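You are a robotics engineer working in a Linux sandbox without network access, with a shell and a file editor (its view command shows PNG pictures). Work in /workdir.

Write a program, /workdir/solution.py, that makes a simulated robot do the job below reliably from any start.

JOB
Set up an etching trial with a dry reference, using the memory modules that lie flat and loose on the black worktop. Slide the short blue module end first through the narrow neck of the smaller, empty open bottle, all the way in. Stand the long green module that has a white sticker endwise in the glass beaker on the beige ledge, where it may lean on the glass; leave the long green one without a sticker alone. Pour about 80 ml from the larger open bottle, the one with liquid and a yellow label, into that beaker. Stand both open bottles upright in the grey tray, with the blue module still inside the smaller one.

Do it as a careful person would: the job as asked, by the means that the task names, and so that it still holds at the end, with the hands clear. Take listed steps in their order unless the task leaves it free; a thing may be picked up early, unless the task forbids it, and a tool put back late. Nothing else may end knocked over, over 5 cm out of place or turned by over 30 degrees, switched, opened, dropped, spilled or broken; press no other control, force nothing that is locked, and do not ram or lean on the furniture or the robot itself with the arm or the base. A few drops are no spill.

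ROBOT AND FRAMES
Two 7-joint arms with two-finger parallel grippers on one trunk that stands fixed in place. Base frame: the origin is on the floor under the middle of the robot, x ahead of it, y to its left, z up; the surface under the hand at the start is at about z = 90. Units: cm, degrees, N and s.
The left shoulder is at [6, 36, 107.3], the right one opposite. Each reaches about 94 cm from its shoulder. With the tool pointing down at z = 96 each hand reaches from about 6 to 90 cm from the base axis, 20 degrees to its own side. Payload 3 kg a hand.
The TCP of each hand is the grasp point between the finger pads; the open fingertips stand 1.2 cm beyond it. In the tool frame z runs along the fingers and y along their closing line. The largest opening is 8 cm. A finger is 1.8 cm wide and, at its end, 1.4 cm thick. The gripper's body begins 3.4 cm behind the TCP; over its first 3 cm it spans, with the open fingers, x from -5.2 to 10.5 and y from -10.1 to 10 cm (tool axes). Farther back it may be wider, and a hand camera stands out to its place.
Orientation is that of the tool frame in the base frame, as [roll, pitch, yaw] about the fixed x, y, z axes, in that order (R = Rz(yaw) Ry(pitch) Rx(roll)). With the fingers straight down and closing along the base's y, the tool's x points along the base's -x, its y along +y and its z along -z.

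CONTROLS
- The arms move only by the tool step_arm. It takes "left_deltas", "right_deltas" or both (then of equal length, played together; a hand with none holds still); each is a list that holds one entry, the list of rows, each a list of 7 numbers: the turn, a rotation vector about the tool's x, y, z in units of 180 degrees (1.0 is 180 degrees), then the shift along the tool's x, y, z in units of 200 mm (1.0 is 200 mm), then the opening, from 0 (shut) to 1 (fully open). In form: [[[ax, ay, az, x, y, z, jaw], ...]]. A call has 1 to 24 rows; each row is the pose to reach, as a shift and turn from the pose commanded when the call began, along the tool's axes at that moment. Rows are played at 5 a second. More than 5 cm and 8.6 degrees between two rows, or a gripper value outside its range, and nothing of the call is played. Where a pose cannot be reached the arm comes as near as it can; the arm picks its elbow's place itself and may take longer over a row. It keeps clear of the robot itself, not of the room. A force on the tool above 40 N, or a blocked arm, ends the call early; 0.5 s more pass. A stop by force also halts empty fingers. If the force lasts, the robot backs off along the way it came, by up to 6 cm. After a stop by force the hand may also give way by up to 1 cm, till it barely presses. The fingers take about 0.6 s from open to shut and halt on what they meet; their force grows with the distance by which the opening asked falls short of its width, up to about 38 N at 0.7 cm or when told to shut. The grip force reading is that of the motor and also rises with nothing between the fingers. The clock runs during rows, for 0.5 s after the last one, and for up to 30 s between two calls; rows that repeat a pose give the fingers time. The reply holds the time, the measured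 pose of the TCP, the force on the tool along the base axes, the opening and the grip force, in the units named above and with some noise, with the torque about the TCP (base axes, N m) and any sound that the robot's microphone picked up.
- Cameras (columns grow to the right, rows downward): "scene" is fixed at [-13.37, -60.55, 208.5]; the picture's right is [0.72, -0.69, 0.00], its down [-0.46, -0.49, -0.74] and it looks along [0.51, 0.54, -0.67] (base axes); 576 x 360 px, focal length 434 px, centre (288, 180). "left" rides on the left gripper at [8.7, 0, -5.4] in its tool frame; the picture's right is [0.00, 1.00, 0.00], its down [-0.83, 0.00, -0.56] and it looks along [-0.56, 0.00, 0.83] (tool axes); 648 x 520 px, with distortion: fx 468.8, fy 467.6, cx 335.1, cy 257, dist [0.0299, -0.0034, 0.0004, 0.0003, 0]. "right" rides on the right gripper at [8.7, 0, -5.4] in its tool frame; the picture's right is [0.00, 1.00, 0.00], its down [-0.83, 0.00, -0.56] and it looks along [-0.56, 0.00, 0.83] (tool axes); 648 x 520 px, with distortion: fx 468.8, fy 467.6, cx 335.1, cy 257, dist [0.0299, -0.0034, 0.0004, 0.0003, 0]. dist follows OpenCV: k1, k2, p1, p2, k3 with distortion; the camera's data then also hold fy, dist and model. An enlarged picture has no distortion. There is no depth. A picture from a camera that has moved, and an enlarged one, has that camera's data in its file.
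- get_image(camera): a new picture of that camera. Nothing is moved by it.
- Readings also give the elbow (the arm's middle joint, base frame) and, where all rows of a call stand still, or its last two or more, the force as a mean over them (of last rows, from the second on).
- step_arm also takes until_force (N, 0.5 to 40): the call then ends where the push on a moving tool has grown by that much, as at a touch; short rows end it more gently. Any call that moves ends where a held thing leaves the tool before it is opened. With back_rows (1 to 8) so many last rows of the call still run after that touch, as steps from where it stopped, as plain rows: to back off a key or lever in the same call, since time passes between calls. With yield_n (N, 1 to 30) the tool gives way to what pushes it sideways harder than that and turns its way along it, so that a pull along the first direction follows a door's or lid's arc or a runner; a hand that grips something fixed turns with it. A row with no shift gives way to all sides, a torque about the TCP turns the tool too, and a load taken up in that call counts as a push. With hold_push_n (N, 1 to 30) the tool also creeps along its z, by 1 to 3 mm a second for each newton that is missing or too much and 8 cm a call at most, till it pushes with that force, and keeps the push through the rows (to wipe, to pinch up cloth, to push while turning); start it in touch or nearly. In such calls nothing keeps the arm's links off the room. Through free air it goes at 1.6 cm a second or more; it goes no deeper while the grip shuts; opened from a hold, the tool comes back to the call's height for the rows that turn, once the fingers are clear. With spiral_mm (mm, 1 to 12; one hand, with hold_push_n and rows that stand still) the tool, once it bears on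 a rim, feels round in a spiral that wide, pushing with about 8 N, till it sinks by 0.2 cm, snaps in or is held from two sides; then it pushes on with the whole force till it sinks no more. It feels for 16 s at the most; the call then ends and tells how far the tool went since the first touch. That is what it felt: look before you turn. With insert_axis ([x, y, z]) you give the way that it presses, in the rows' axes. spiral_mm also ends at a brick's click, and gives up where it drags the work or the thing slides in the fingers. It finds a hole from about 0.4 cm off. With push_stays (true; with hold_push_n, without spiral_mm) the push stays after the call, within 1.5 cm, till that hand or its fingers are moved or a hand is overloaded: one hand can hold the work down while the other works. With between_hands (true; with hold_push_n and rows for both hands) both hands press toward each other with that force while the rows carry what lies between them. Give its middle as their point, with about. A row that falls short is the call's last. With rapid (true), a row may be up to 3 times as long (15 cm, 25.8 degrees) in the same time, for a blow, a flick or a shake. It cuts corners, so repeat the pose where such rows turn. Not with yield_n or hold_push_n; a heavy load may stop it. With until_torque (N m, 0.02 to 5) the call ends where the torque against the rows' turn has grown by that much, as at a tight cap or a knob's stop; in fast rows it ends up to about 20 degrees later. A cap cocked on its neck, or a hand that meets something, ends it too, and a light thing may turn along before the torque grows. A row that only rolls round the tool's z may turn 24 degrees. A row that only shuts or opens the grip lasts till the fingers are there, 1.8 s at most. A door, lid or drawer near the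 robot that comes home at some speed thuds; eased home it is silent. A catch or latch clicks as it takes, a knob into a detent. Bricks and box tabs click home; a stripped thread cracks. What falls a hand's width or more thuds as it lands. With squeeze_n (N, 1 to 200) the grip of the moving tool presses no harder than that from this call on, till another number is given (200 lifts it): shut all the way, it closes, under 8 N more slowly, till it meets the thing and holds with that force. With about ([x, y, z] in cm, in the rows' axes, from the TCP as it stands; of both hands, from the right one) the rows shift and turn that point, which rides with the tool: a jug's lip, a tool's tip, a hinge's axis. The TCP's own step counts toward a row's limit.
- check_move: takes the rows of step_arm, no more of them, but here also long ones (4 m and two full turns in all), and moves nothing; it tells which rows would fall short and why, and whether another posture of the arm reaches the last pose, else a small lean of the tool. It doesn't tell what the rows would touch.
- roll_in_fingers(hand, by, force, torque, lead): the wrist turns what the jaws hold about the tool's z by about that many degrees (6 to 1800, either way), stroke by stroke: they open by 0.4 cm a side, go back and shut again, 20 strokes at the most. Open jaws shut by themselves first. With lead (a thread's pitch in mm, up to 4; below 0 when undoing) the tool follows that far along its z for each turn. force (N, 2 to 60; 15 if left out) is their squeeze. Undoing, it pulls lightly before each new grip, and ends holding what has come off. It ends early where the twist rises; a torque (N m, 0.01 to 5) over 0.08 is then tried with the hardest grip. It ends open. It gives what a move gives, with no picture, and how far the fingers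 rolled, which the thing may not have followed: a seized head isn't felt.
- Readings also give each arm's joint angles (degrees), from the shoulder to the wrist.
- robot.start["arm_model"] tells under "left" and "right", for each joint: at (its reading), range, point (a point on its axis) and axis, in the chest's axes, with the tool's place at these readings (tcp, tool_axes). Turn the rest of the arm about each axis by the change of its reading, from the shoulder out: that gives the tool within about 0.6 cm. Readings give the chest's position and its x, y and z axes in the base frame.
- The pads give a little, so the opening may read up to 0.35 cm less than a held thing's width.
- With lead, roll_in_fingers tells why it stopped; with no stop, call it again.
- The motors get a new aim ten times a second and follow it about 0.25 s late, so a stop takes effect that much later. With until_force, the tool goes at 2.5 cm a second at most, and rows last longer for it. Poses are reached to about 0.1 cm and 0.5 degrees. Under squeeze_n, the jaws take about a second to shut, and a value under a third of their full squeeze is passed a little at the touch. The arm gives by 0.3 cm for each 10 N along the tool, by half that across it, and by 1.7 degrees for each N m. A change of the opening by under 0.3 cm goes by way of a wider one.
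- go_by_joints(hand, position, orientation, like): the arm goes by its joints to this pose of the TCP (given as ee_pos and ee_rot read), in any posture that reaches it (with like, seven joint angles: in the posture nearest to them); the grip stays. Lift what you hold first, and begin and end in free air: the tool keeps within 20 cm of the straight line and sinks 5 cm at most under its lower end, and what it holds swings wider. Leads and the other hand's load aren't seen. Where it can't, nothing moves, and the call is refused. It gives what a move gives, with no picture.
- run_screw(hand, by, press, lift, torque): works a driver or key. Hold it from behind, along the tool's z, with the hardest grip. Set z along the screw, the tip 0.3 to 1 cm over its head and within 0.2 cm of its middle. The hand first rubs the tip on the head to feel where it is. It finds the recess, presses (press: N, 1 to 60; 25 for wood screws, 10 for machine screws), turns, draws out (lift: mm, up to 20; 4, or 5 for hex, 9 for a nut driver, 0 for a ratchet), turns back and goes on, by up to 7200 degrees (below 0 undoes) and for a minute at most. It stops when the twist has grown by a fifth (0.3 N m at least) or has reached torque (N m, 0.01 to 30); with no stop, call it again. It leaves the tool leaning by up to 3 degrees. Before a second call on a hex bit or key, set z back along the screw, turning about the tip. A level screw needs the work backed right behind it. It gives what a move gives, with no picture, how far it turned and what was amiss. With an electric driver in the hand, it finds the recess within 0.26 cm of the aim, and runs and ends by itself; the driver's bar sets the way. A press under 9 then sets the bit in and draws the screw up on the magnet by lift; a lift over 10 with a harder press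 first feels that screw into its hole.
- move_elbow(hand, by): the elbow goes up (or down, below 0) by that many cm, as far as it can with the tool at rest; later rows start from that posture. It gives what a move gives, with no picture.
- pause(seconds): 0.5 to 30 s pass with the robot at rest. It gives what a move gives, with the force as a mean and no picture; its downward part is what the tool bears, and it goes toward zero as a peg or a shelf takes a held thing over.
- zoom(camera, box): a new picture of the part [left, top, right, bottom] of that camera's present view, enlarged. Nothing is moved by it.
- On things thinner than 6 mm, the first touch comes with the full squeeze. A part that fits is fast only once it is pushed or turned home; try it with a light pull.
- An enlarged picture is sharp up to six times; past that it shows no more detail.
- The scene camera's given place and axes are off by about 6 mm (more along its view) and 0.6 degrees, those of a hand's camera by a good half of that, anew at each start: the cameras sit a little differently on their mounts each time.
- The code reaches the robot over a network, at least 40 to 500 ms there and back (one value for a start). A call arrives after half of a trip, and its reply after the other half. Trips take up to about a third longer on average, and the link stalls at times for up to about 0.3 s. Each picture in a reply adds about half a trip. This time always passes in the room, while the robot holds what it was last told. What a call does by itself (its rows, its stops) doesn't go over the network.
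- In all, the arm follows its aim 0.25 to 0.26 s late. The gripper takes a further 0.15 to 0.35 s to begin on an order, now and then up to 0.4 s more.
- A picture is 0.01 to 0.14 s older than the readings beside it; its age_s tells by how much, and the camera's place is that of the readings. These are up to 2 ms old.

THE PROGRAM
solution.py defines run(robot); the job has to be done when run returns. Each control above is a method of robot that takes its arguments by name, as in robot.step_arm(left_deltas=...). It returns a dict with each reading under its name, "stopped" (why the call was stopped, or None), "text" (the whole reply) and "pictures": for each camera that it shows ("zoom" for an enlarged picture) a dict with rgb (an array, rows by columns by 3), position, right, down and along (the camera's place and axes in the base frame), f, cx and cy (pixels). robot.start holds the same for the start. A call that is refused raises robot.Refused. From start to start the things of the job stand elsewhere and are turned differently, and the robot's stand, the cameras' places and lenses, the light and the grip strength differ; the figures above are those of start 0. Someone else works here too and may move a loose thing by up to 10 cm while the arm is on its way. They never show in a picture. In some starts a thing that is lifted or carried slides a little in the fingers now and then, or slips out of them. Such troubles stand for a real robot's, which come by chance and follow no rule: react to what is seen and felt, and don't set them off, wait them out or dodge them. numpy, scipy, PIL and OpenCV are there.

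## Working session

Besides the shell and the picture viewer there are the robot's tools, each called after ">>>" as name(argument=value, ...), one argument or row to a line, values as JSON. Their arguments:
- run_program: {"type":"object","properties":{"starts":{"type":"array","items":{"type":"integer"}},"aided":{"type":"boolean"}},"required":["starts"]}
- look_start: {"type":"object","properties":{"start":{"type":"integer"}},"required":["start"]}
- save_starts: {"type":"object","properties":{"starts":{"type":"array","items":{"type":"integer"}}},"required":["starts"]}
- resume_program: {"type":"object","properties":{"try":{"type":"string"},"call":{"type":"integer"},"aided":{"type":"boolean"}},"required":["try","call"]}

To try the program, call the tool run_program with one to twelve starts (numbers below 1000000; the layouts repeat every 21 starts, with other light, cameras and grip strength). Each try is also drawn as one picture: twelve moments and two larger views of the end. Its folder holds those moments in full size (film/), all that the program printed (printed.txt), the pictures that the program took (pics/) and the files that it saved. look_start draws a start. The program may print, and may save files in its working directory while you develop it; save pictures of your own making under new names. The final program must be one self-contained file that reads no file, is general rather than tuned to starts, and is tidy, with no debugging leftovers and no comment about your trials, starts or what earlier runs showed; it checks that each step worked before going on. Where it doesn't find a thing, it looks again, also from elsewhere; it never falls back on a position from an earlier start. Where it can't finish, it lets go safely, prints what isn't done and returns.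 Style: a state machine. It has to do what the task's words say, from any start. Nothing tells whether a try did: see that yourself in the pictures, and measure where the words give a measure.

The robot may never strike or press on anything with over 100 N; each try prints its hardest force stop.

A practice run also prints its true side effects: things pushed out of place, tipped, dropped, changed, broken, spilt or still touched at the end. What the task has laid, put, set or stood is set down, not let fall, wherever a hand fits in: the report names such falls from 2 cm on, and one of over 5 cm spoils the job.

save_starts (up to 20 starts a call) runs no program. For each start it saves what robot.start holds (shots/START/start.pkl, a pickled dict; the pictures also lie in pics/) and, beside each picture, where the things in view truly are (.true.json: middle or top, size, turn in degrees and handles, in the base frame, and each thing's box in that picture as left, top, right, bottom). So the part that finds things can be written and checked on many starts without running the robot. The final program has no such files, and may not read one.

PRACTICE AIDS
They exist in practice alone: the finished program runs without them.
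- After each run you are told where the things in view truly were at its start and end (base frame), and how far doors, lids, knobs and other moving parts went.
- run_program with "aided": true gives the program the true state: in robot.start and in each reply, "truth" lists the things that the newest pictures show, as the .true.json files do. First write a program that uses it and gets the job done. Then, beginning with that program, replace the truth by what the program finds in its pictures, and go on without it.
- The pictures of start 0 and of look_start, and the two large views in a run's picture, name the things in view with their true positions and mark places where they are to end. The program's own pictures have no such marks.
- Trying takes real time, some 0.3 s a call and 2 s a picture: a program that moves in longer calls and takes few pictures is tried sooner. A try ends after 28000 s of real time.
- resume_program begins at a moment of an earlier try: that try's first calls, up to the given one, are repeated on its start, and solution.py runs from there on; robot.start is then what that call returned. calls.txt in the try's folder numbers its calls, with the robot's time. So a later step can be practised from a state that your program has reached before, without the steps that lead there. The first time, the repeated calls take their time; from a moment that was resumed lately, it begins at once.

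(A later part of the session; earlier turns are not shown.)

```bash
cd /workdir; mkdir -p dev viz; cat > dev/tab.py <<'E'
import json,pickle,glob,sys
names=['laptop memory module','memory module','lab beaker','etchant bottle','sample bottle','laptop tray','pump plug','column stand']
for s in list(range(24))+[42]:
    T={}
    for c in ['scene','left','right']:
        for t in json.load(open(f'shots/{s}/pics/000_{c}.true.json'))['things']:
            if 'centre' in t: T.setdefault(t['name'],t)
    st=pickle.load(open(f'shots/{s}/start.pkl','rb'))
    print(s,'L',st['left_ee_pos'],'R',st['right_ee_pos'],'chest',st['chest position'],st['chest axes'][0], 'scene',st['pictures']['scene']['position'])
    for n in names:
        if n in T: t=T[n]; print('    ',n,t['centre'],t['size'],t['yaw'],t['tilt'],t['foot_top_z'])
    print('    other',[k for k in T if k not in names and 'luer' not in k and 'tub' not in k])
E
python3 dev/tab.py
```

```text
0 L [52.56, 12.82, 125.24] R [45.54, -29.23, 129.52] chest [-0.0, -0.01, 107.3] [1.0, 0.0, 0.0] scene [-13.37 -60.55 208.5 ]
     laptop memory module [68.6, -5.7, 90.5] [6.8, 3.0, 0.3] 72.0 2 [90.2, 90.7]
     memory module [70.1, -4.0, 90.2] [13.3, 3.2, 0.3] -99.0 2 [90.0, 90.5]
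     lab beaker [58.5, 3.0, 94.7] [7.5, 7.1, 9.5] -142.0 0 [90.0, 99.5]
     etchant bottle [48.7, 22.3, 96.8] [7.2, 7.2, 13.7] 178.0 0 [90.0, 103.7]
     sample bottle [60.2, -25.4, 94.7] [5.6, 5.6, 9.4] -2.0 0 [90.0, 99.3]
     laptop tray [39.4, -18.2, 91.6] [19.0, 12.4, 3.2] 82.0 0 [90.0, 93.2]
     pump plug [55.7, -47.7, 107.0] [3.6, 4.0, 4.5] -90.0 90 [105.0, 109.0]
     column stand [98.9, 21.9, 118.0] [33.7, 22.0, 56.0] -90.0 0 [90.0, 146.0]
    other ['white vent plug']
1 L [50.64, 25.04, 124.21] R [47.74, -23.42, 128.75] chest [-0.0, -0.02, 107.31] [1.0, -0.0002, 0.0] scene [ 32.73  72.77 188.83]
     laptop memory module [58.6, -10.7, 90.5] [6.8, 3.0, 0.3] 72.0 2 [90.2, 90.7]
     memory module [60.1, -9.0, 90.2] [13.3, 3.2, 0.3] -99.0 2 [90.0, 90.5]
     lab beaker [44.8, 19.0, 94.7] [7.5, 7.1, 9.5] -91.0 0 [90.0, 99.5]
     etchant bottle [31.7, 20.1, 96.8] [7.2, 7.2, 13.7] -165.0 0 [90.0, 103.7]
     sample bottle [35.1, -22.0, 94.7] [5.6, 5.6, 9.4] 43.0 0 [90.0, 99.3]
     laptop tray [27.8, 0.8, 91.6] [19.0, 12.4, 3.2] 89.0 0 [90.0, 93.2]
     column stand [88.9, 16.9, 118.0] [33.7, 22.0, 56.0] -90.0 0 [90.0, 146.0]
    other ['white vent plug', 'blue ported cap']
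2 L [51.02, 5.68, 126.64] R [47.71, -33.64, 123.37] chest [0.01, 0.0, 107.3] [1.0, -0.0002, 0.0] scene [ 85.42  77.66 171.8 ]
     laptop memory module [58.6, -10.7, 90.5] [6.8, 3.0, 0.3] 72.0 2 [90.2, 90.7]
     memory module [60.1, -9.0, 90.2] [13.3, 3.2, 0.3] -99.0 2 [90.0, 90.5]
     lab beaker [40.1, 12.0, 94.7] [7.5, 7.1, 9.5] -53.0 0 [90.0, 99.5]
     etchant bottle [27.1, 19.3, 96.8] [7.2, 7.2, 13.7] 92.0 0 [90.0, 103.7]
     sample bottle [46.9, -25.5, 94.7] [5.6, 5.6, 9.4] 133.0 0 [90.0, 99.3]
     laptop tray [29.4, -22.8, 91.6] [19.0, 12.4, 3.2] 60.0 0 [90.0, 93.2]
     pump plug [45.7, -52.7, 107.0] [3.6, 4.0, 4.5] -90.0 90 [105.0, 109.0]
     column stand [88.9, 16.9, 118.0] [33.7, 22.0, 56.0] -90.0 0 [90.0, 146.0]
    other []
3 L [45.78, 16.06, 131.75] R [41.45, -32.05, 131.69] chest [-0.0, 0.0, 107.3] [1.0, 0.0, 0.0] scene [  0.26 -85.27 207.15]
     laptop memory module [58.6, -5.7, 90.5] [6.8, 3.0, 0.3] 72.0 2 [90.2, 90.7]
     memory module [60.1, -4.0, 90.2] [13.3, 3.2, 0.3] -99.0 2 [90.0, 90.5]
     lab beaker [42.1, -2.9, 94.7] [7.5, 7.1, 9.5] 177.0 0 [90.0, 99.5]
     etchant bottle [40.7, 20.9, 96.8] [7.2, 7.2, 13.7] -13.0 0 [90.0, 103.7]
     sample bottle [42.4, -27.1, 94.7] [5.6, 5.6, 9.4] 135.0 0 [90.0, 99.3]
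     laptop tray [27.4, -6.9, 91.6] [19.0, 12.4, 3.2] 87.0 0 [90.0, 93.2]
     pump plug [45.7, -47.7, 107.0] [3.6, 4.0, 4.5] -90.0 90 [105.0, 109.0]
     column stand [88.9, 21.9, 118.0] [33.7, 22.0, 56.0] -90.0 0 [90.0, 146.0]
    other []
4 L [54.51, 13.61, 125.6] R [49.9, -26.67, 125.82] chest [0.01, 0.0, 107.29] [1.0, -0.0002, 0.0] scene [ 31.21 -74.33 185.1 ]
     laptop memory module [58.6, -20.7, 90.5] [6.8, 3.0, 0.3] 72.0 2 [90.2, 90.7]
     memory module [60.1, -19.0, 90.2] [13.3, 3.2, 0.3] -99.0 2 [90.0, 90.5]
     lab beaker [48.4, 6.6, 94.7] [7.5, 7.1, 9.5] -59.0 0 [90.0, 99.5]
     etchant bottle [27.7, 16.7, 96.8] [7.2, 7.2, 13.7] 82.0 0 [90.0, 103.7]
     sample bottle [42.4, -19.4, 94.7] [5.6, 5.6, 9.4] 66.0 0 [90.0, 99.3]
     laptop tray [29.6, -10.0, 91.6] [19.0, 12.4, 3.2] -84.0 0 [90.0, 93.2]
     column stand [88.9, 6.9, 118.0] [33.7, 22.0, 56.0] -90.0 0 [90.0, 146.0]
    other ['white vent plug']
5 L [52.38, 37.44, 123.28] R [47.62, -9.34, 125.56] chest [0.0, -0.01, 107.32] [1.0, -0.0002, 0.0] scene [ 30.47 -60.43 180.4 ]
     laptop memory module [63.6, -0.7, 90.5] [6.8, 3.0, 0.3] 72.0 2 [90.2, 90.7]
     memory module [65.1, 1.0, 90.2] [13.3, 3.2, 0.3] -99.0 2 [90.0, 90.5]
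     lab beaker [50.0, 7.7, 94.7] [7.5, 7.1, 9.5] -131.0 0 [90.0, 99.5]
     etchant bottle [39.5, 36.6, 96.8] [7.2, 7.2, 13.7] -114.0 0 [90.0, 103.7]
     sample bottle [37.8, -15.8, 94.7] [5.6, 5.6, 9.4] -35.0 0 [90.0, 99.3]
     laptop tray [35.2, 15.9, 91.6] [19.0, 12.4, 3.2] -86.0 0 [90.0, 93.2]
     column stand [93.9, 26.9, 118.0] [33.7, 22.0, 56.0] -90.0 0 [90.0, 146.0]
    other ['white vent plug', 'blue ported cap']
6 L [46.32, 14.52, 131.32] R [56.07, -29.36, 130.29] chest [-0.0, -0.01, 107.3] [1.0, -0.0002, 0.0] scene [ 53.76  78.83 221.6 ]
     laptop memory module [78.6, -10.7, 90.5] [6.8, 3.0, 0.3] 72.0 2 [90.2, 90.7]
     memory module [80.1, -9.0, 90.2] [13.3, 3.2, 0.3] -99.0 2 [90.0, 90.5]
     lab beaker [63.3, 25.0, 94.7] [7.5, 7.1, 9.5] -58.0 0 [90.0, 99.5]
     etchant bottle [51.5, 22.7, 96.8] [7.2, 7.2, 13.7] -79.0 0 [90.0, 103.7]
     sample bottle [51.9, -38.9, 94.7] [5.6, 5.6, 9.4] -86.0 0 [90.0, 99.3]
     laptop tray [60.8, -4.7, 91.6] [19.0, 12.4, 3.2] -165.0 0 [90.0, 93.2]
     pump plug [65.7, -52.7, 107.0] [3.6, 4.0, 4.5] -90.0 90 [105.0, 109.0]
     column stand [108.9, 16.9, 118.0] [33.7, 22.0, 56.0] -90.0 0 [90.0, 146.0]
    other []
7 L [49.74, 18.92, 123.93] R [57.98, -24.35, 126.07] chest [0.01, 0.02, 107.31] [1.0, -0.0002, 0.0] scene [ 70.77  85.33 174.58]
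     laptop memory module [63.6, -5.7, 90.5] [6.8, 3.0, 0.3] 72.0 2 [90.2, 90.7]
     memory module [65.1, -4.0, 90.2] [13.3, 3.2, 0.3] -99.0 2 [90.0, 90.5]
     lab beaker [53.3, 15.5, 94.7] [7.5, 7.1, 9.5] 1.0 0 [90.0, 99.5]
     etchant bottle [42.7, 24.6, 96.8] [7.2, 7.2, 13.7] -7.0 0 [90.0, 103.7]
     sample bottle [54.6, -20.0, 94.7] [5.6, 5.6, 9.4] -32.0 0 [90.0, 99.3]
     laptop tray [40.9, 6.1, 91.6] [19.0, 12.4, 3.2] 93.0 0 [90.0, 93.2]
     pump plug [50.7, -47.7, 107.0] [3.6, 4.0, 4.5] -90.0 90 [105.0, 109.0]
     column stand [93.9, 21.9, 118.0] [33.7, 22.0, 56.0] -90.0 0 [90.0, 146.0]
    other ['white vent plug']
8 L [45.69, 27.71, 131.78] R [50.58, -21.61, 128.36] chest [-0.02, -0.02, 107.3] [1.0, 0.0, 0.0] scene [ 19.47  81.41 175.26]
     laptop memory module [63.6, -0.7, 90.5] [6.8, 3.0, 0.3] 72.0 2 [90.2, 90.7]
     memory module [65.1, 1.0, 90.2] [13.3, 3.2, 0.3] -99.0 2 [90.0, 90.5]
     lab beaker [51.7, 2.9, 94.7] [7.5, 7.1, 9.5] -80.0 0 [90.0, 99.5]
     etchant bottle [37.7, 37.9, 96.8] [7.2, 7.2, 13.7] -134.0 0 [90.0, 103.7]
     sample bottle [44.9, -19.2, 94.7] [5.6, 5.6, 9.4] 54.0 0 [90.0, 99.3]
     laptop tray [36.0, 9.3, 91.6] [19.0, 12.4, 3.2] -85.0 0 [90.0, 93.2]
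     pump plug [50.7, -42.7, 107.0] [3.6, 4.0, 4.5] -90.0 90 [105.0, 109.0]
     column stand [93.9, 26.9, 118.0] [33.7, 22.0, 56.0] -90.0 0 [90.0, 146.0]
    other []
9 L [46.7, 13.18, 127.0] R [44.12, -33.29, 123.14] chest [0.01, -0.01, 107.3] [1.0, -0.0002, 0.0] scene [ 17.67  60.13 189.28]
     laptop memory module [58.6, -10.7, 90.5] [6.8, 3.0, 0.3] 72.0 2 [90.2, 90.7]
     memory module [60.1, -9.0, 90.2] [13.3, 3.2, 0.3] -99.0 2 [90.0, 90.5]
     lab beaker [44.4, -8.9, 94.7] [7.5, 7.1, 9.5] -44.0 0 [90.0, 99.5]
     etchant bottle [40.6, 17.3, 96.8] [7.2, 7.2, 13.7] 145.0 0 [90.0, 103.7]
     sample bottle [39.5, -22.4, 94.7] [5.6, 5.6, 9.4] -151.0 0 [90.0, 99.3]
     laptop tray [30.0, -6.0, 91.6] [19.0, 12.4, 3.2] -90.0 0 [90.0, 93.2]
     pump plug [45.7, -52.7, 107.0] [3.6, 4.0, 4.5] -90.0 90 [105.0, 109.0]
     column stand [88.9, 16.9, 118.0] [33.7, 22.0, 56.0] -90.0 0 [90.0, 146.0]
    other ['white vent plug']
10 L [45.5, 25.02, 123.84] R [48.8, -19.52, 123.3] chest [0.01, -0.0, 107.3] [1.0, -0.0002, 0.0] scene [ 21.57  95.44 144.38]
     laptop memory module [63.6, -0.7, 90.5] [6.8, 3.0, 0.3] 72.0 2 [90.2, 90.7]
     memory module [65.1, 1.0, 90.2] [13.3, 3.2, 0.3] -99.0 2 [90.0, 90.5]
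     lab beaker [36.1, 21.1, 94.7] [7.5, 7.1, 9.5] 122.0 0 [90.0, 99.5]
     etchant bottle [44.7, 35.2, 96.8] [7.2, 7.2, 13.7] 97.0 0 [90.0, 103.7]
     sample bottle [44.4, -27.0, 94.7] [5.6, 5.6, 9.4] 55.0 0 [90.0, 99.3]
     laptop tray [34.9, 0.3, 91.6] [19.0, 12.4, 3.2] 79.0 0 [90.0, 93.2]
     pump plug [50.7, -42.7, 107.0] [3.6, 4.0, 4.5] -90.0 90 [105.0, 109.0]
     column stand [93.9, 26.9, 118.0] [33.7, 22.0, 56.0] -90.0 0 [90.0, 146.0]
    other ['white vent plug']
11 L [47.66, 30.18, 129.22] R [48.05, -6.84, 128.05] chest [-0.0, 0.0, 107.29] [1.0, 0.0, 0.0] scene [ 69.77  97.97 176.57]
     laptop memory module [58.6, -0.7, 90.5] [6.8, 3.0, 0.3] 72.0 2 [90.2, 90.7]
     memory module [60.1, 1.0, 90.2] [13.3, 3.2, 0.3] -99.0 2 [90.0, 90.5]
     lab beaker [47.3, 23.7, 94.7] [7.5, 7.1, 9.5] 168.0 0 [90.0, 99.5]
     etchant bottle [37.3, 25.7, 96.8] [7.2, 7.2, 13.7] 90.0 0 [90.0, 103.7]
     sample bottle [44.0, 5.7, 94.7] [5.6, 5.6, 9.4] 113.0 0 [90.0, 99.3]
     laptop tray [27.9, 2.8, 91.6] [19.0, 12.4, 3.2] 100.0 0 [90.0, 93.2]
     column stand [88.9, 26.9, 118.0] [33.7, 22.0, 56.0] -90.0 0 [90.0, 146.0]
    other ['white vent plug']
12 L [56.61, 22.03, 126.66] R [57.67, -31.8, 124.12] chest [-0.01, -0.01, 107.29] [1.0, -0.0002, 0.0] scene [ 17.   111.52 185.7 ]
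     laptop memory module [58.6, -5.7, 90.5] [6.8, 3.0, 0.3] 72.0 2 [90.2, 90.7]
     memory module [60.1, -4.0, 90.2] [13.3, 3.2, 0.3] -99.0 2 [90.0, 90.5]
     lab beaker [32.1, 16.7, 94.7] [7.5, 7.1, 9.5] -114.0 0 [90.0, 99.5]
     etchant bottle [35.8, 27.8, 96.8] [7.2, 7.2, 13.7] -157.0 0 [90.0, 103.7]
     sample bottle [38.7, -33.6, 94.7] [5.6, 5.6, 9.4] -20.0 0 [90.0, 99.3]
     laptop tray [30.2, -3.5, 91.6] [19.0, 12.4, 3.2] -108.0 0 [90.0, 93.2]
     pump plug [45.7, -47.7, 107.0] [3.6, 4.0, 4.5] -90.0 90 [105.0, 109.0]
     column stand [88.9, 21.9, 118.0] [33.7, 22.0, 56.0] -90.0 0 [90.0, 146.0]
    other []
13 L [52.24, 19.66, 131.08] R [49.48, -21.61, 126.4] chest [0.01, -0.01, 107.29] [1.0, 0.0, 0.0] scene [ 39.33  80.72 178.83]
     laptop memory module [63.6, -5.7, 90.5] [6.8, 3.0, 0.3] 72.0 2 [90.2, 90.7]
     memory module [65.1, -4.0, 90.2] [13.3, 3.2, 0.3] -99.0 2 [90.0, 90.5]
     lab beaker [51.0, 11.9, 94.7] [7.5, 7.1, 9.5] 102.0 0 [90.0, 99.5]
     etchant bottle [48.8, 24.3, 96.8] [7.2, 7.2, 13.7] -142.0 0 [90.0, 103.7]
     sample bottle [43.5, -27.3, 94.7] [5.6, 5.6, 9.4] 23.0 0 [90.0, 99.3]
     laptop tray [34.8, 1.8, 91.6] [19.0, 12.4, 3.2] 71.0 0 [90.0, 93.2]
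     column stand [93.9, 21.9, 118.0] [33.7, 22.0, 56.0] -90.0 0 [90.0, 146.0]
    other []
14 L [51.27, 34.64, 126.08] R [49.33, -17.54, 130.97] chest [0.0, 0.0, 107.3] [1.0, -0.0002, 0.0] scene [ 23.     4.72 212.23]
     laptop memory module [68.6, -5.7, 90.5] [6.8, 3.0, 0.3] 72.0 2 [90.2, 90.7]
     memory module [70.1, -4.0, 90.2] [13.3, 3.2, 0.3] -99.0 2 [90.0, 90.5]
     lab beaker [57.6, 12.9, 94.7] [7.5, 7.1, 9.5] 65.0 0 [90.0, 99.5]
     etchant bottle [36.0, 30.1, 96.8] [7.2, 7.2, 13.7] 164.0 0 [90.0, 103.7]
     sample bottle [43.3, -9.1, 94.7] [5.6, 5.6, 9.4] 111.0 0 [90.0, 99.3]
     laptop tray [42.1, 10.3, 91.6] [19.0, 12.4, 3.2] 93.0 0 [90.0, 93.2]
     column stand [98.9, 21.9, 118.0] [33.7, 22.0, 56.0] -90.0 0 [90.0, 146.0]
    other ['white vent plug', 'blue ported cap']
15 L [47.78, 8.46, 123.18] R [54.32, -37.31, 131.37] chest [0.0, 0.01, 107.31] [1.0, 0.0, 0.0] scene [  3.95 -85.4  209.86]
     laptop memory module [63.6, -10.7, 90.5] [6.8, 3.0, 0.3] 72.0 2 [90.2, 90.7]
     memory module [65.1, -9.0, 90.2] [13.3, 3.2, 0.3] -99.0 2 [90.0, 90.5]
     lab beaker [48.1, -5.9, 94.7] [7.5, 7.1, 9.5] -124.0 0 [90.0, 99.5]
     etchant bottle [52.7, 19.5, 96.8] [7.2, 7.2, 13.7] 113.0 0 [90.0, 103.7]
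     sample bottle [44.5, -31.9, 94.7] [5.6, 5.6, 9.4] -33.0 0 [90.0, 99.3]
     laptop tray [33.5, -15.9, 91.6] [19.0, 12.4, 3.2] 82.0 0 [90.0, 93.2]
     pump plug [50.7, -52.7, 107.0] [3.6, 4.0, 4.5] -90.0 90 [105.0, 109.0]
     column stand [93.9, 16.9, 118.0] [33.7, 22.0, 56.0] -90.0 0 [90.0, 146.0]
    other ['white vent plug']
16 L [45.43, 17.04, 129.86] R [48.78, -22.94, 127.54] chest [0.01, -0.01, 107.3] [1.0, -0.0002, 0.0] scene [106.07  77.21 165.25]
     laptop memory module [68.6, -10.7, 90.5] [6.8, 3.0, 0.3] 72.0 2 [90.2, 90.7]
     memory module [70.1, -9.0, 90.2] [13.3, 3.2, 0.3] -99.0 2 [90.0, 90.5]
     lab beaker [58.6, 14.3, 94.7] [7.5, 7.1, 9.5] 153.0 0 [90.0, 99.5]
     etchant bottle [45.9, 14.6, 96.8] [7.2, 7.2, 13.7] 6.0 0 [90.0, 103.7]
     sample bottle [55.1, -27.3, 94.7] [5.6, 5.6, 9.4] -105.0 0 [90.0, 99.3]
     laptop tray [40.7, -8.1, 91.6] [19.0, 12.4, 3.2] -82.0 0 [90.0, 93.2]
     pump plug [55.7, -52.7, 107.0] [3.6, 4.0, 4.5] -90.0 90 [105.0, 109.0]
     column stand [98.9, 16.9, 118.0] [33.7, 22.0, 56.0] -90.0 0 [90.0, 146.0]
    other ['white vent plug']
17 L [51.52, 25.78, 131.47] R [55.6, -14.51, 123.97] chest [-0.03, -0.03, 107.3] [1.0, -0.0002, 0.0] scene [ 80.46  90.43 167.01]
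     laptop memory module [63.6, -0.7, 90.5] [6.8, 3.0, 0.3] 72.0 2 [90.2, 90.7]
     memory module [65.1, 1.0, 90.2] [13.3, 3.2, 0.3] -99.0 2 [90.0, 90.5]
     lab beaker [54.6, 35.5, 94.7] [7.5, 7.1, 9.5] -134.0 0 [90.0, 99.5]
     etchant bottle [43.7, 28.7, 96.8] [7.2, 7.2, 13.7] 170.0 0 [90.0, 103.7]
     sample bottle [54.0, -26.2, 94.7] [5.6, 5.6, 9.4] -106.0 0 [90.0, 99.3]
     laptop tray [35.2, 6.9, 91.6] [19.0, 12.4, 3.2] 17.0 0 [90.0, 93.2]
     pump plug [50.7, -42.7, 107.0] [3.6, 4.0, 4.5] -90.0 90 [105.0, 109.0]
     column stand [93.9, 26.9, 118.0] [33.7, 22.0, 56.0] -90.0 0 [90.0, 146.0]
    other ['pump speed dial', 'pump power switch']
18 L [62.48, 26.57, 128.06] R [45.91, -24.8, 127.62] chest [0.01, 0.01, 107.31] [1.0, -0.0002, 0.0] scene [ -6.88 -68.11 210.72]
     laptop memory module [63.6, -5.7, 90.5] [6.8, 3.0, 0.3] 72.0 2 [90.2, 90.7]
     memory module [65.1, -4.0, 90.2] [13.3, 3.2, 0.3] -99.0 2 [90.0, 90.5]
     lab beaker [53.7, 3.8, 94.7] [7.5, 7.1, 9.5] 136.0 0 [90.0, 99.5]
     etchant bottle [37.0, 26.2, 96.8] [7.2, 7.2, 13.7] 10.0 0 [90.0, 103.7]
     sample bottle [51.2, -16.2, 94.7] [5.6, 5.6, 9.4] -167.0 0 [90.0, 99.3]
     laptop tray [33.6, -12.0, 91.6] [19.0, 12.4, 3.2] -83.0 0 [90.0, 93.2]
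     column stand [93.9, 21.9, 118.0] [33.7, 22.0, 56.0] -90.0 0 [90.0, 146.0]
    other ['white vent plug']
19 L [52.87, 16.26, 125.82] R [55.83, -26.75, 129.32] chest [0.0, -0.02, 107.32] [1.0, 0.0, 0.0] scene [ 32.31 -72.08 179.82]
     laptop memory module [63.6, -5.7, 90.5] [6.8, 3.0, 0.3] 72.0 2 [90.2, 90.7]
     memory module [65.1, -4.0, 90.2] [13.3, 3.2, 0.3] -99.0 2 [90.0, 90.5]
     lab beaker [52.3, 3.9, 94.7] [7.5, 7.1, 9.5] 64.0 0 [90.0, 99.5]
     etchant bottle [46.1, 19.8, 96.8] [7.2, 7.2, 13.7] -98.0 0 [90.0, 103.7]
     sample bottle [42.1, -29.9, 94.7] [5.6, 5.6, 9.4] -13.0 0 [90.0, 99.3]
     laptop tray [33.7, -4.1, 91.6] [19.0, 12.4, 3.2] 95.0 0 [90.0, 93.2]
     pump plug [50.7, -47.7, 107.0] [3.6, 4.0, 4.5] -90.0 90 [105.0, 109.0]
     column stand [93.9, 21.9, 118.0] [33.7, 22.0, 56.0] -90.0 0 [90.0, 146.0]
    other ['white vent plug']
20 L [46.61, 13.44, 122.72] R [47.3, -30.87, 133.06] chest [-0.02, -0.01, 107.31] [1.0, 0.0, 0.0] scene [ 67.26  87.91 167.51]
     laptop memory module [58.6, -10.7, 90.5] [6.8, 3.0, 0.3] 72.0 2 [90.2, 90.7]
     memory module [60.1, -9.0, 90.2] [13.3, 3.2, 0.3] -99.0 2 [90.0, 90.5]
     lab beaker [45.9, 8.8, 94.7] [7.5, 7.1, 9.5] 147.0 0 [90.0, 99.5]
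     etchant bottle [27.1, 28.7, 96.8] [7.2, 7.2, 13.7] 129.0 0 [90.0, 103.7]
     sample bottle [42.4, -30.0, 94.7] [5.6, 5.6, 9.4] 13.0 0 [90.0, 99.3]
     laptop tray [29.5, -1.7, 91.6] [19.0, 12.4, 3.2] -98.0 0 [90.0, 93.2]
     column stand [88.9, 16.9, 118.0] [33.7, 22.0, 56.0] -90.0 0 [90.0, 146.0]
    other ['white vent plug']
21 L [54.12, 9.58, 130.51] R [54.23, -31.01, 131.72] chest [-0.01, -0.0, 107.29] [1.0, -0.0002, 0.0] scene [ 42.2  111.04 197.18]
     laptop memory module [68.6, -5.7, 90.5] [6.8, 3.0, 0.3] 72.0 2 [90.2, 90.7]
     memory module [70.1, -4.0, 90.2] [13.3, 3.2, 0.3] -99.0 2 [90.0, 90.5]
     lab beaker [58.5, 3.0, 94.7] [7.5, 7.1, 9.5] -142.0 0 [90.0, 99.5]
     etchant bottle [48.7, 22.3, 96.8] [7.2, 7.2, 13.7] 178.0 0 [90.0, 103.7]
     sample bottle [60.2, -25.4, 94.7] [5.6, 5.6, 9.4] -2.0 0 [90.0, 99.3]
     laptop tray [39.4, -18.2, 91.6] [19.0, 12.4, 3.2] 82.0 0 [90.0, 93.2]
     pump plug [55.7, -47.7, 107.0] [3.6, 4.0, 4.5] -90.0 90 [105.0, 109.0]
     column stand [98.9, 21.9, 118.0] [33.7, 22.0, 56.0] -90.0 0 [90.0, 146.0]
    other []
22 L [51.94, 25.48, 125.25] R [48.87, -23.77, 123.98] chest [0.0, 0.01, 107.28] [1.0, -0.0002, 0.0] scene [ 27.94  76.19 183.98]
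     laptop memory module [58.6, -10.7, 90.5] [6.8, 3.0, 0.3] 72.0 2 [90.2, 90.7]
     memory module [60.1, -9.0, 90.2] [13.3, 3.2, 0.3] -99.0 2 [90.0, 90.5]
     lab beaker [44.8, 19.0, 94.7] [7.5, 7.1, 9.5] -91.0 0 [90.0, 99.5]
     etchant bottle [31.7, 20.1, 96.8] [7.2, 7.2, 13.7] -165.0 0 [90.0, 103.7]
     sample bottle [35.1, -22.0, 94.7] [5.6, 5.6, 9.4] 43.0 0 [90.0, 99.3]
     laptop tray [27.8, 0.8, 91.6] [19.0, 12.4, 3.2] 89.0 0 [90.0, 93.2]
     column stand [88.9, 16.9, 118.0] [33.7, 22.0, 56.0] -90.0 0 [90.0, 146.0]
    other ['white vent plug']
23 L [56.43, 13.59, 128.84] R [56.95, -36.57, 130.31] chest [0.0, -0.01, 107.3] [1.0, 0.0, 0.0] scene [ 34.16 108.52 195.74]
     laptop memory module [58.6, -10.7, 90.5] [6.8, 3.0, 0.3] 72.0 2 [90.2, 90.7]
     memory module [60.1, -9.0, 90.2] [13.3, 3.2, 0.3] -99.0 2 [90.0, 90.5]
     lab beaker [40.1, 12.0, 94.7] [7.5, 7.1, 9.5] -53.0 0 [90.0, 99.5]
     etchant bottle [27.1, 19.3, 96.8] [7.2, 7.2, 13.7] 92.0 0 [90.0, 103.7]
     sample bottle [46.9, -25.5, 94.7] [5.6, 5.6, 9.4] 133.0 0 [90.0, 99.3]
     laptop tray [29.4, -22.8, 91.6] [19.0, 12.4, 3.2] 60.0 0 [90.0, 93.2]
     column stand [88.9, 16.9, 118.0] [33.7, 22.0, 56.0] -90.0 0 [90.0, 146.0]
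    other []
42 L [46.98, 12.11, 131.29] R [49.5, -35.49, 132.8] chest [0.01, -0.01, 107.3] [1.0, -0.0002, 0.0] scene [ 89.5   71.97 183.25]
     laptop memory module [68.6, -5.7, 90.5] [6.8, 3.0, 0.3] 72.0 2 [90.2, 90.7]
     memory module [70.1, -4.0, 90.2] [13.3, 3.2, 0.3] -99.0 2 [90.0, 90.5]
     lab beaker [58.5, 3.0, 94.7] [7.5, 7.1, 9.5] -142.0 0 [90.0, 99.5]
     etchant bottle [48.7, 22.3, 96.8] [7.2, 7.2, 13.7] 178.0 0 [90.0, 103.7]
     sample bottle [60.2, -25.4, 94.7] [5.6, 5.6, 9.4] -2.0 0 [90.0, 99.3]
     laptop tray [39.4, -18.2, 91.6] [19.0, 12.4, 3.2] 82.0 0 [90.0, 93.2]
     pump plug [55.7, -47.7, 107.0] [3.6, 4.0, 4.5] -90.0 90 [105.0, 109.0]
     column stand [98.9, 21.9, 118.0] [33.7, 22.0, 56.0] -90.0 0 [90.0, 146.0]
    other []
```

```bash
cd /workdir; cat > dev/mont.py <<'E'
import cv2,numpy as np,sys
def mont(files,cols,out,scale=1.0,labels=None):
    ims=[cv2.imread(f) if isinstance(f,str) else f for f in files]
    h=max(i.shape[0] for i in ims); w=max(i.shape[1] for i in ims)
    rows=(len(ims)+cols-1)//cols
    M=np.zeros((rows*h,cols*w,3),np.uint8)
    for k,i in enumerate(ims):
        i=i.copy()
        if labels: cv2.putText(i,str(labels[k]),(5,20),0,0.7,(0,0,255),2)
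        M[k//cols*h:k//cols*h+i.shape[0],k%cols*w:k%cols*w+i.shape[1]]=i
    if scale!=1: M=cv2.resize(M,None,fx=scale,fy=scale,interpolation=cv2.INTER_AREA if scale<1 else cv2.INTER_CUBIC)
    cv2.imwrite(out,M)
if __name__=='__main__':
    for c in ['left','right','scene']:
        for j,r in enumerate([range(0,6),range(6,12),range(12,18),range(18,24)]):
            mont([f'shots/{s}/pics/000_{c}.png' for s in r],3,f'viz/{c}{j}.png',1,list(r))
E
python3 dev/mont.py
```

```text
(no output)
```

View /workdir/viz/scene0.png

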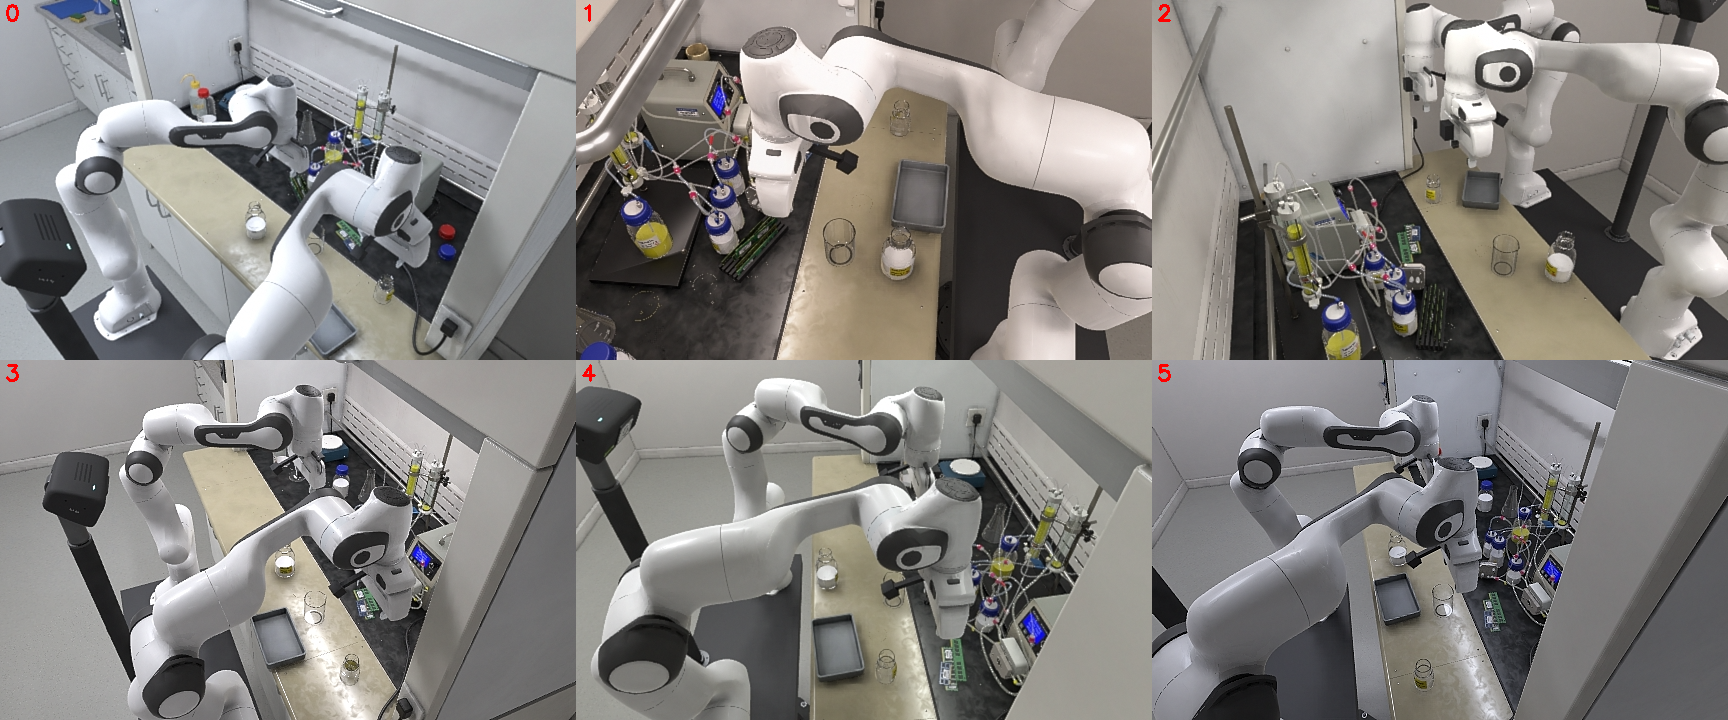

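View /workdir/viz/right0.png

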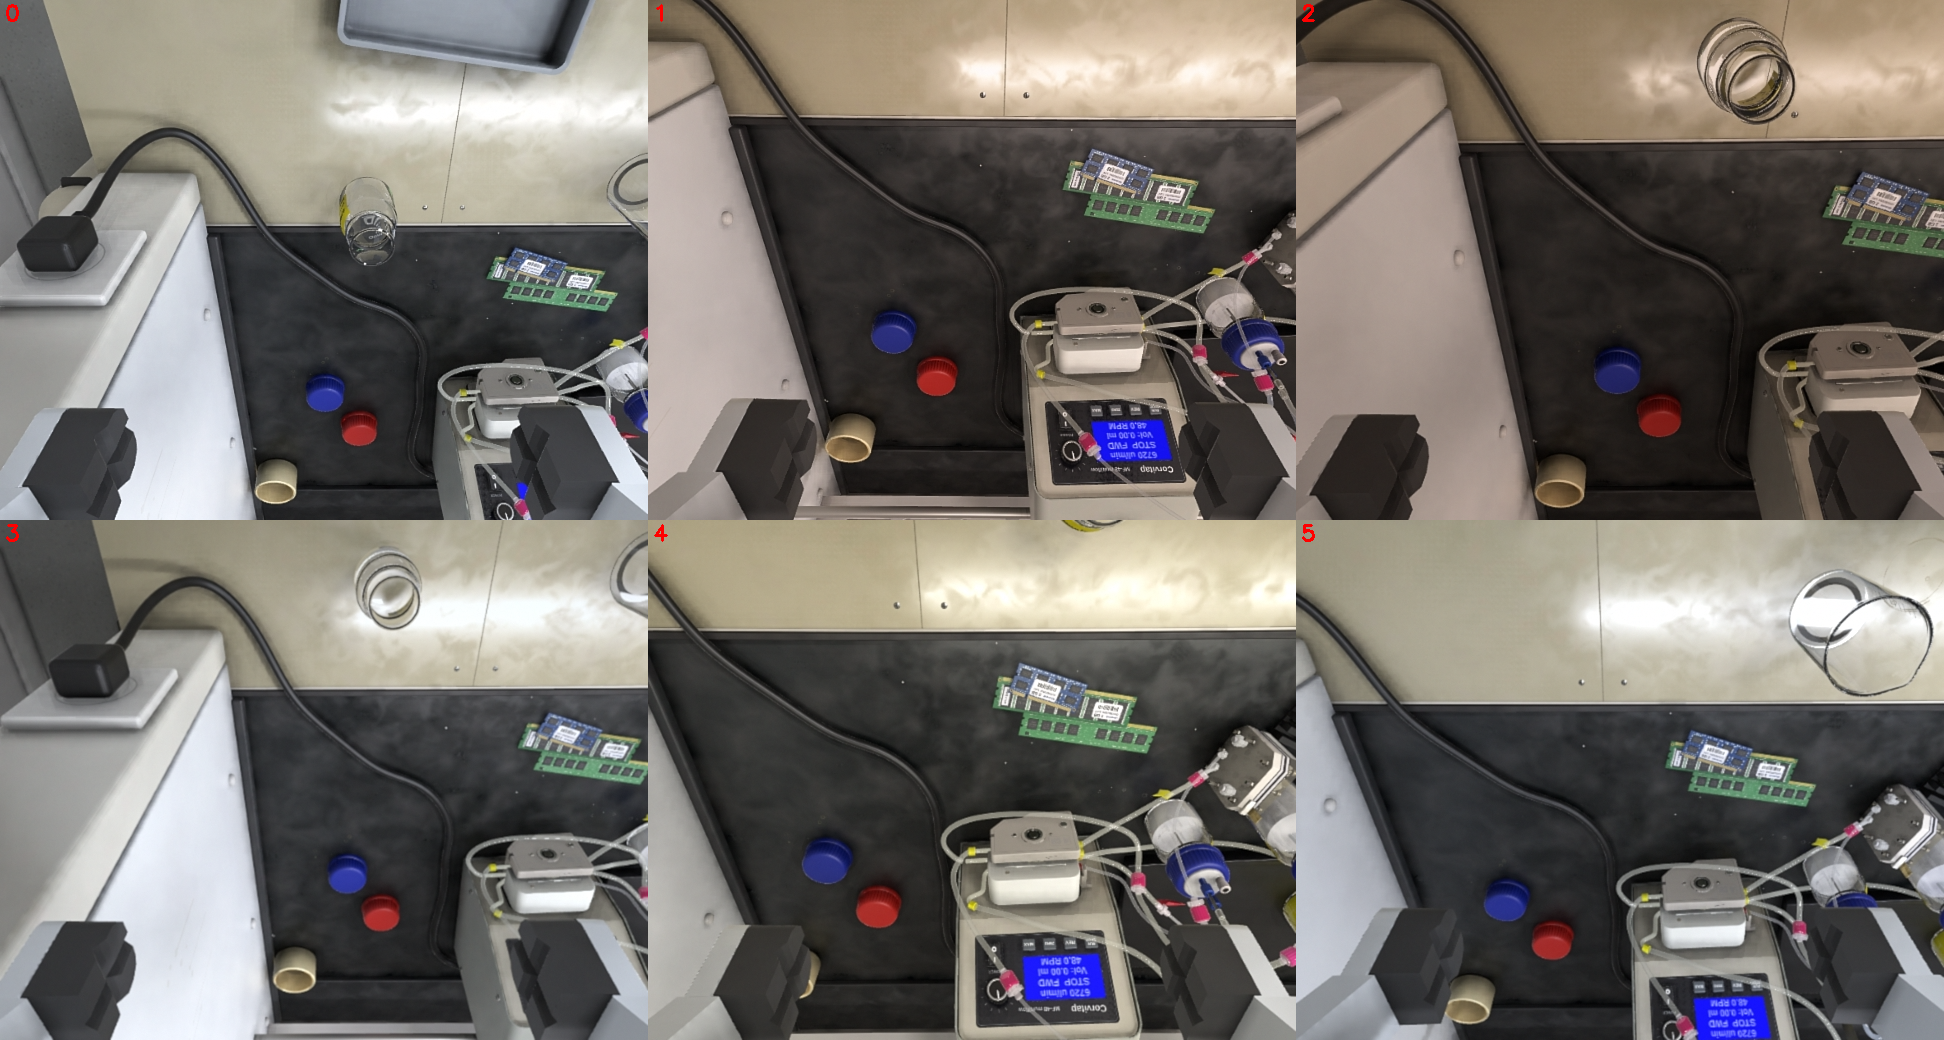

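View /workdir/viz/left0.png

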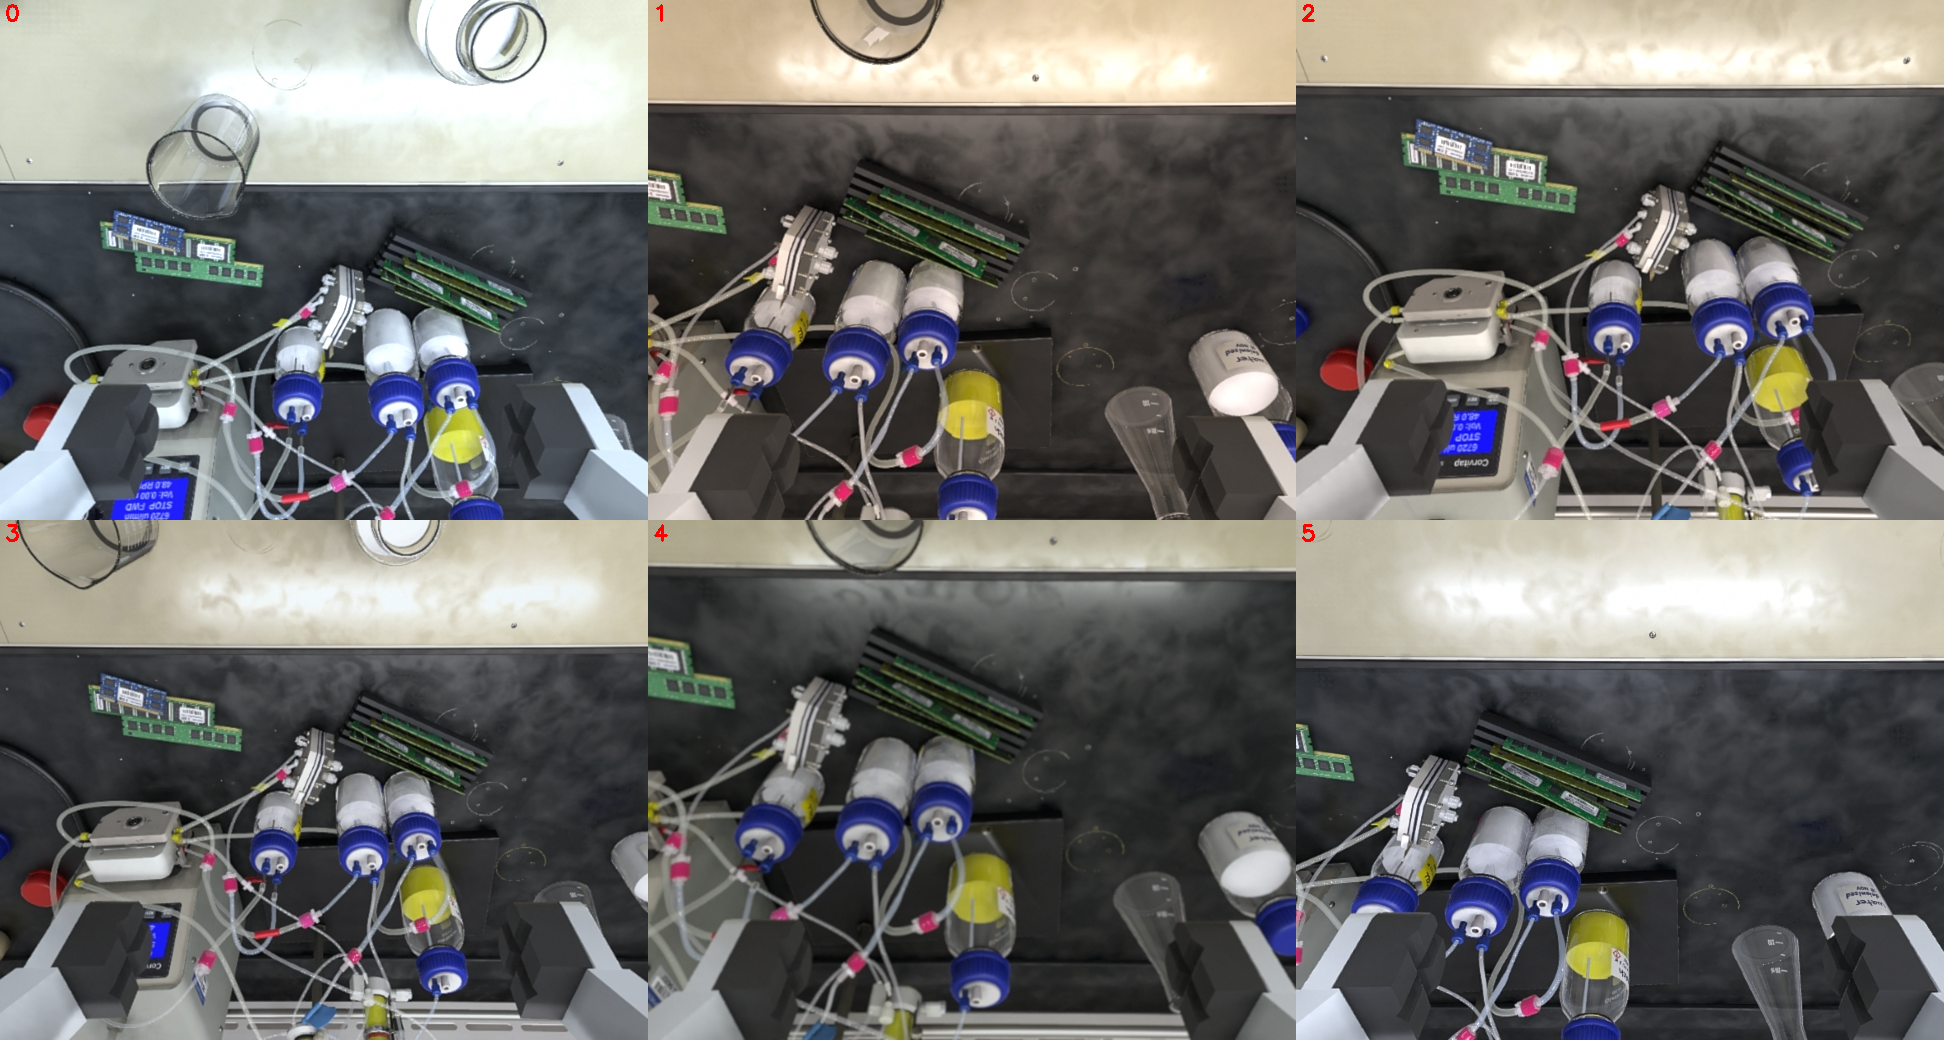

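```bash
cd /workdir; cat > dev/base.py <<'E'
import numpy as np, cv2, pickle, time
from scipy.spatial.transform import Rotation as Rot

def unit(v):
    v=np.asarray(v,float); return v/np.linalg.norm(v)
def pose(R,p):
    T=np.eye(4); T[:3,:3]=R; T[:3,3]=p; return T
def rot(axis,deg):
    return Rot.from_rotvec(unit(axis)*np.radians(deg)).as_matrix()
def frame(z,xhint):
    z=unit(z); y=unit(np.cross(z,xhint)); return np.column_stack([np.cross(y,z),y,z])
CAM=pose(np.column_stack([[0,1,0],[-.8263,0,-.5633],[-.5633,0,.8263]]),[8.65,0,-5.35])
def tool_for_cam(eye,target,down):
    a=unit(np.subtract(target,eye)); r=unit(np.cross(down,a)); d=np.cross(a,r)
    return pose(np.column_stack([r,d,a]),eye)@np.linalg.inv(CAM)
class Bot:
    def __init__(s,robot):
        s.r=robot; s.last=robot.start; s.jaw={h:min(1,s.last[h+'_opening']/8) for h in('left','right')}; s.n=0; s.log=[]
    def T(s,h):
        return pose(Rot.from_euler('xyz',s.last[h+'_ee_rot'],degrees=True).as_matrix(),s.last[h+'_ee_pos'])
    def call(s,name,**k):
        t=time.time(); r=getattr(s.r,name)(**k)
        if 'left_ee_pos' in r: s.last=r
        print(name,'%.1fs'%(time.time()-t),'clock',r.get('clock'),'stopped',r.get('stopped'),'pics',list(r.get('pictures',{})))
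        return r
    def move(s,h,T1,jaw=None,v=4.,w=8.,**k):
        T0=s.T(h); D=np.linalg.inv(T0)@T1
        rv=Rot.from_matrix(D[:3,:3]).as_rotvec(); n=int(max(1,np.ceil(np.linalg.norm(D[:3,3])/v),np.ceil(np.degrees(np.linalg.norm(rv))/w)))
        if jaw is not None: s.jaw[h]=jaw
        if n>24:
            f=24/n; s.move(h,T0@pose(Rot.from_rotvec(rv*f*.99).as_matrix(),D[:3,3]*f*.99),None,v,w,**k); return s.move(h,T1,None,v,w,**k)
        rows=[[*(rv*i/n/np.pi),*(D[:3,3]*i/n/20),s.jaw[h]] for i in range(1,n+1)]
        r=s.call('step_arm',**{h+'_deltas':[[list(map(float,x)) for x in rows]]},**k)
        E=np.linalg.inv(s.T(h))@T1
        print('   ',h,r[h+'_ee_pos'],'err',np.round(E[:3,3],2),round(np.degrees(Rot.from_matrix(E[:3,:3]).magnitude()),2),'q',r[h+'_joint angles'],'F',r[h+'_contact_force'],'open',r[h+'_opening'],r[h+'_grasp_force'])
        return r
    def goto(s,h,T,like=None):
        k={} if like is None else {'like':[float(a) for a in like]}
        r=s.call('go_by_joints',hand=h,position=T[:3,3].tolist(),orientation=Rot.from_matrix(T[:3,:3]).as_euler('xyz',degrees=True).tolist(),**k)
        print('   ',h,r[h+'_ee_pos'],'q',r[h+'_joint angles']); return r
    def snap(s,cam,name,box=None):
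        r=s.call('get_image',camera=cam) if box is None else s.call('zoom',camera=cam,box=list(box))
        p=r['pictures'][cam if box is None else 'zoom']
        cv2.imwrite(name+'.png',p['rgb'][...,::-1])
        d=dict(p); d['T']={h:s.T(h) for h in('left','right')}; d['truth']=r.get('truth'); pickle.dump(d,open(name+'.pkl','wb')); return p
E
cat > dev/e1.py <<'E'
def run(robot):
    b=Bot(robot)
    print(robot.start.keys())
    T=tool_for_cam([66,-5,112],[70,-4,90],[1,0,0])
    r=b.move('left',pose(b.T('left')[:3,:3],[45,35,125]))
    print(r['text']); print(r.keys())
    r=b.move('right',pose(T[:3,:3],T[:3,3]+[0,0,8]))
    r=b.snap('right','mod_wide'); print({k:(v if k!='rgb' else v.shape) for k,v in r.items()})
    r=b.snap('right','mod_zoom',[200,157,470,357]); print({k:(v if k!='rgb' else v.shape) for k,v in r.items()})
    r=b.call('pause',seconds=3); print(r['text'])
    for i in range(5):
        r=b.call('pause',seconds=2); print(r['left_contact_force'],r['right_contact_force'],r['left_moment'],r['right_moment'])
    # sample bottle from above
    T=tool_for_cam([60.2,-25.4,120],[60.2,-25.4,90],[1,0,0])
    b.move('right',T)
    b.snap('right','sb_top'); b.snap('right','sb_top_zoom',[235,177,435,337])
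    # etchant bottle from above
    T=tool_for_cam([48.7,22.3,125],[48.7,22.3,90],[1,0,0])
    b.move('left',T)
    b.snap('left','eb_top'); b.snap('left','eb_top_zoom',[210,157,460,357])
    T=tool_for_cam([58.5,3,120],[58.5,3,90],[1,0,0])
    b.move('left',T)
    b.snap('left','bk_top'); b.snap('left','bk_top_zoom',[210,157,460,357])
    b.snap('scene','scene1')
E
cat dev/base.py dev/e1.py > solution.py
```

```text
(no output)
```

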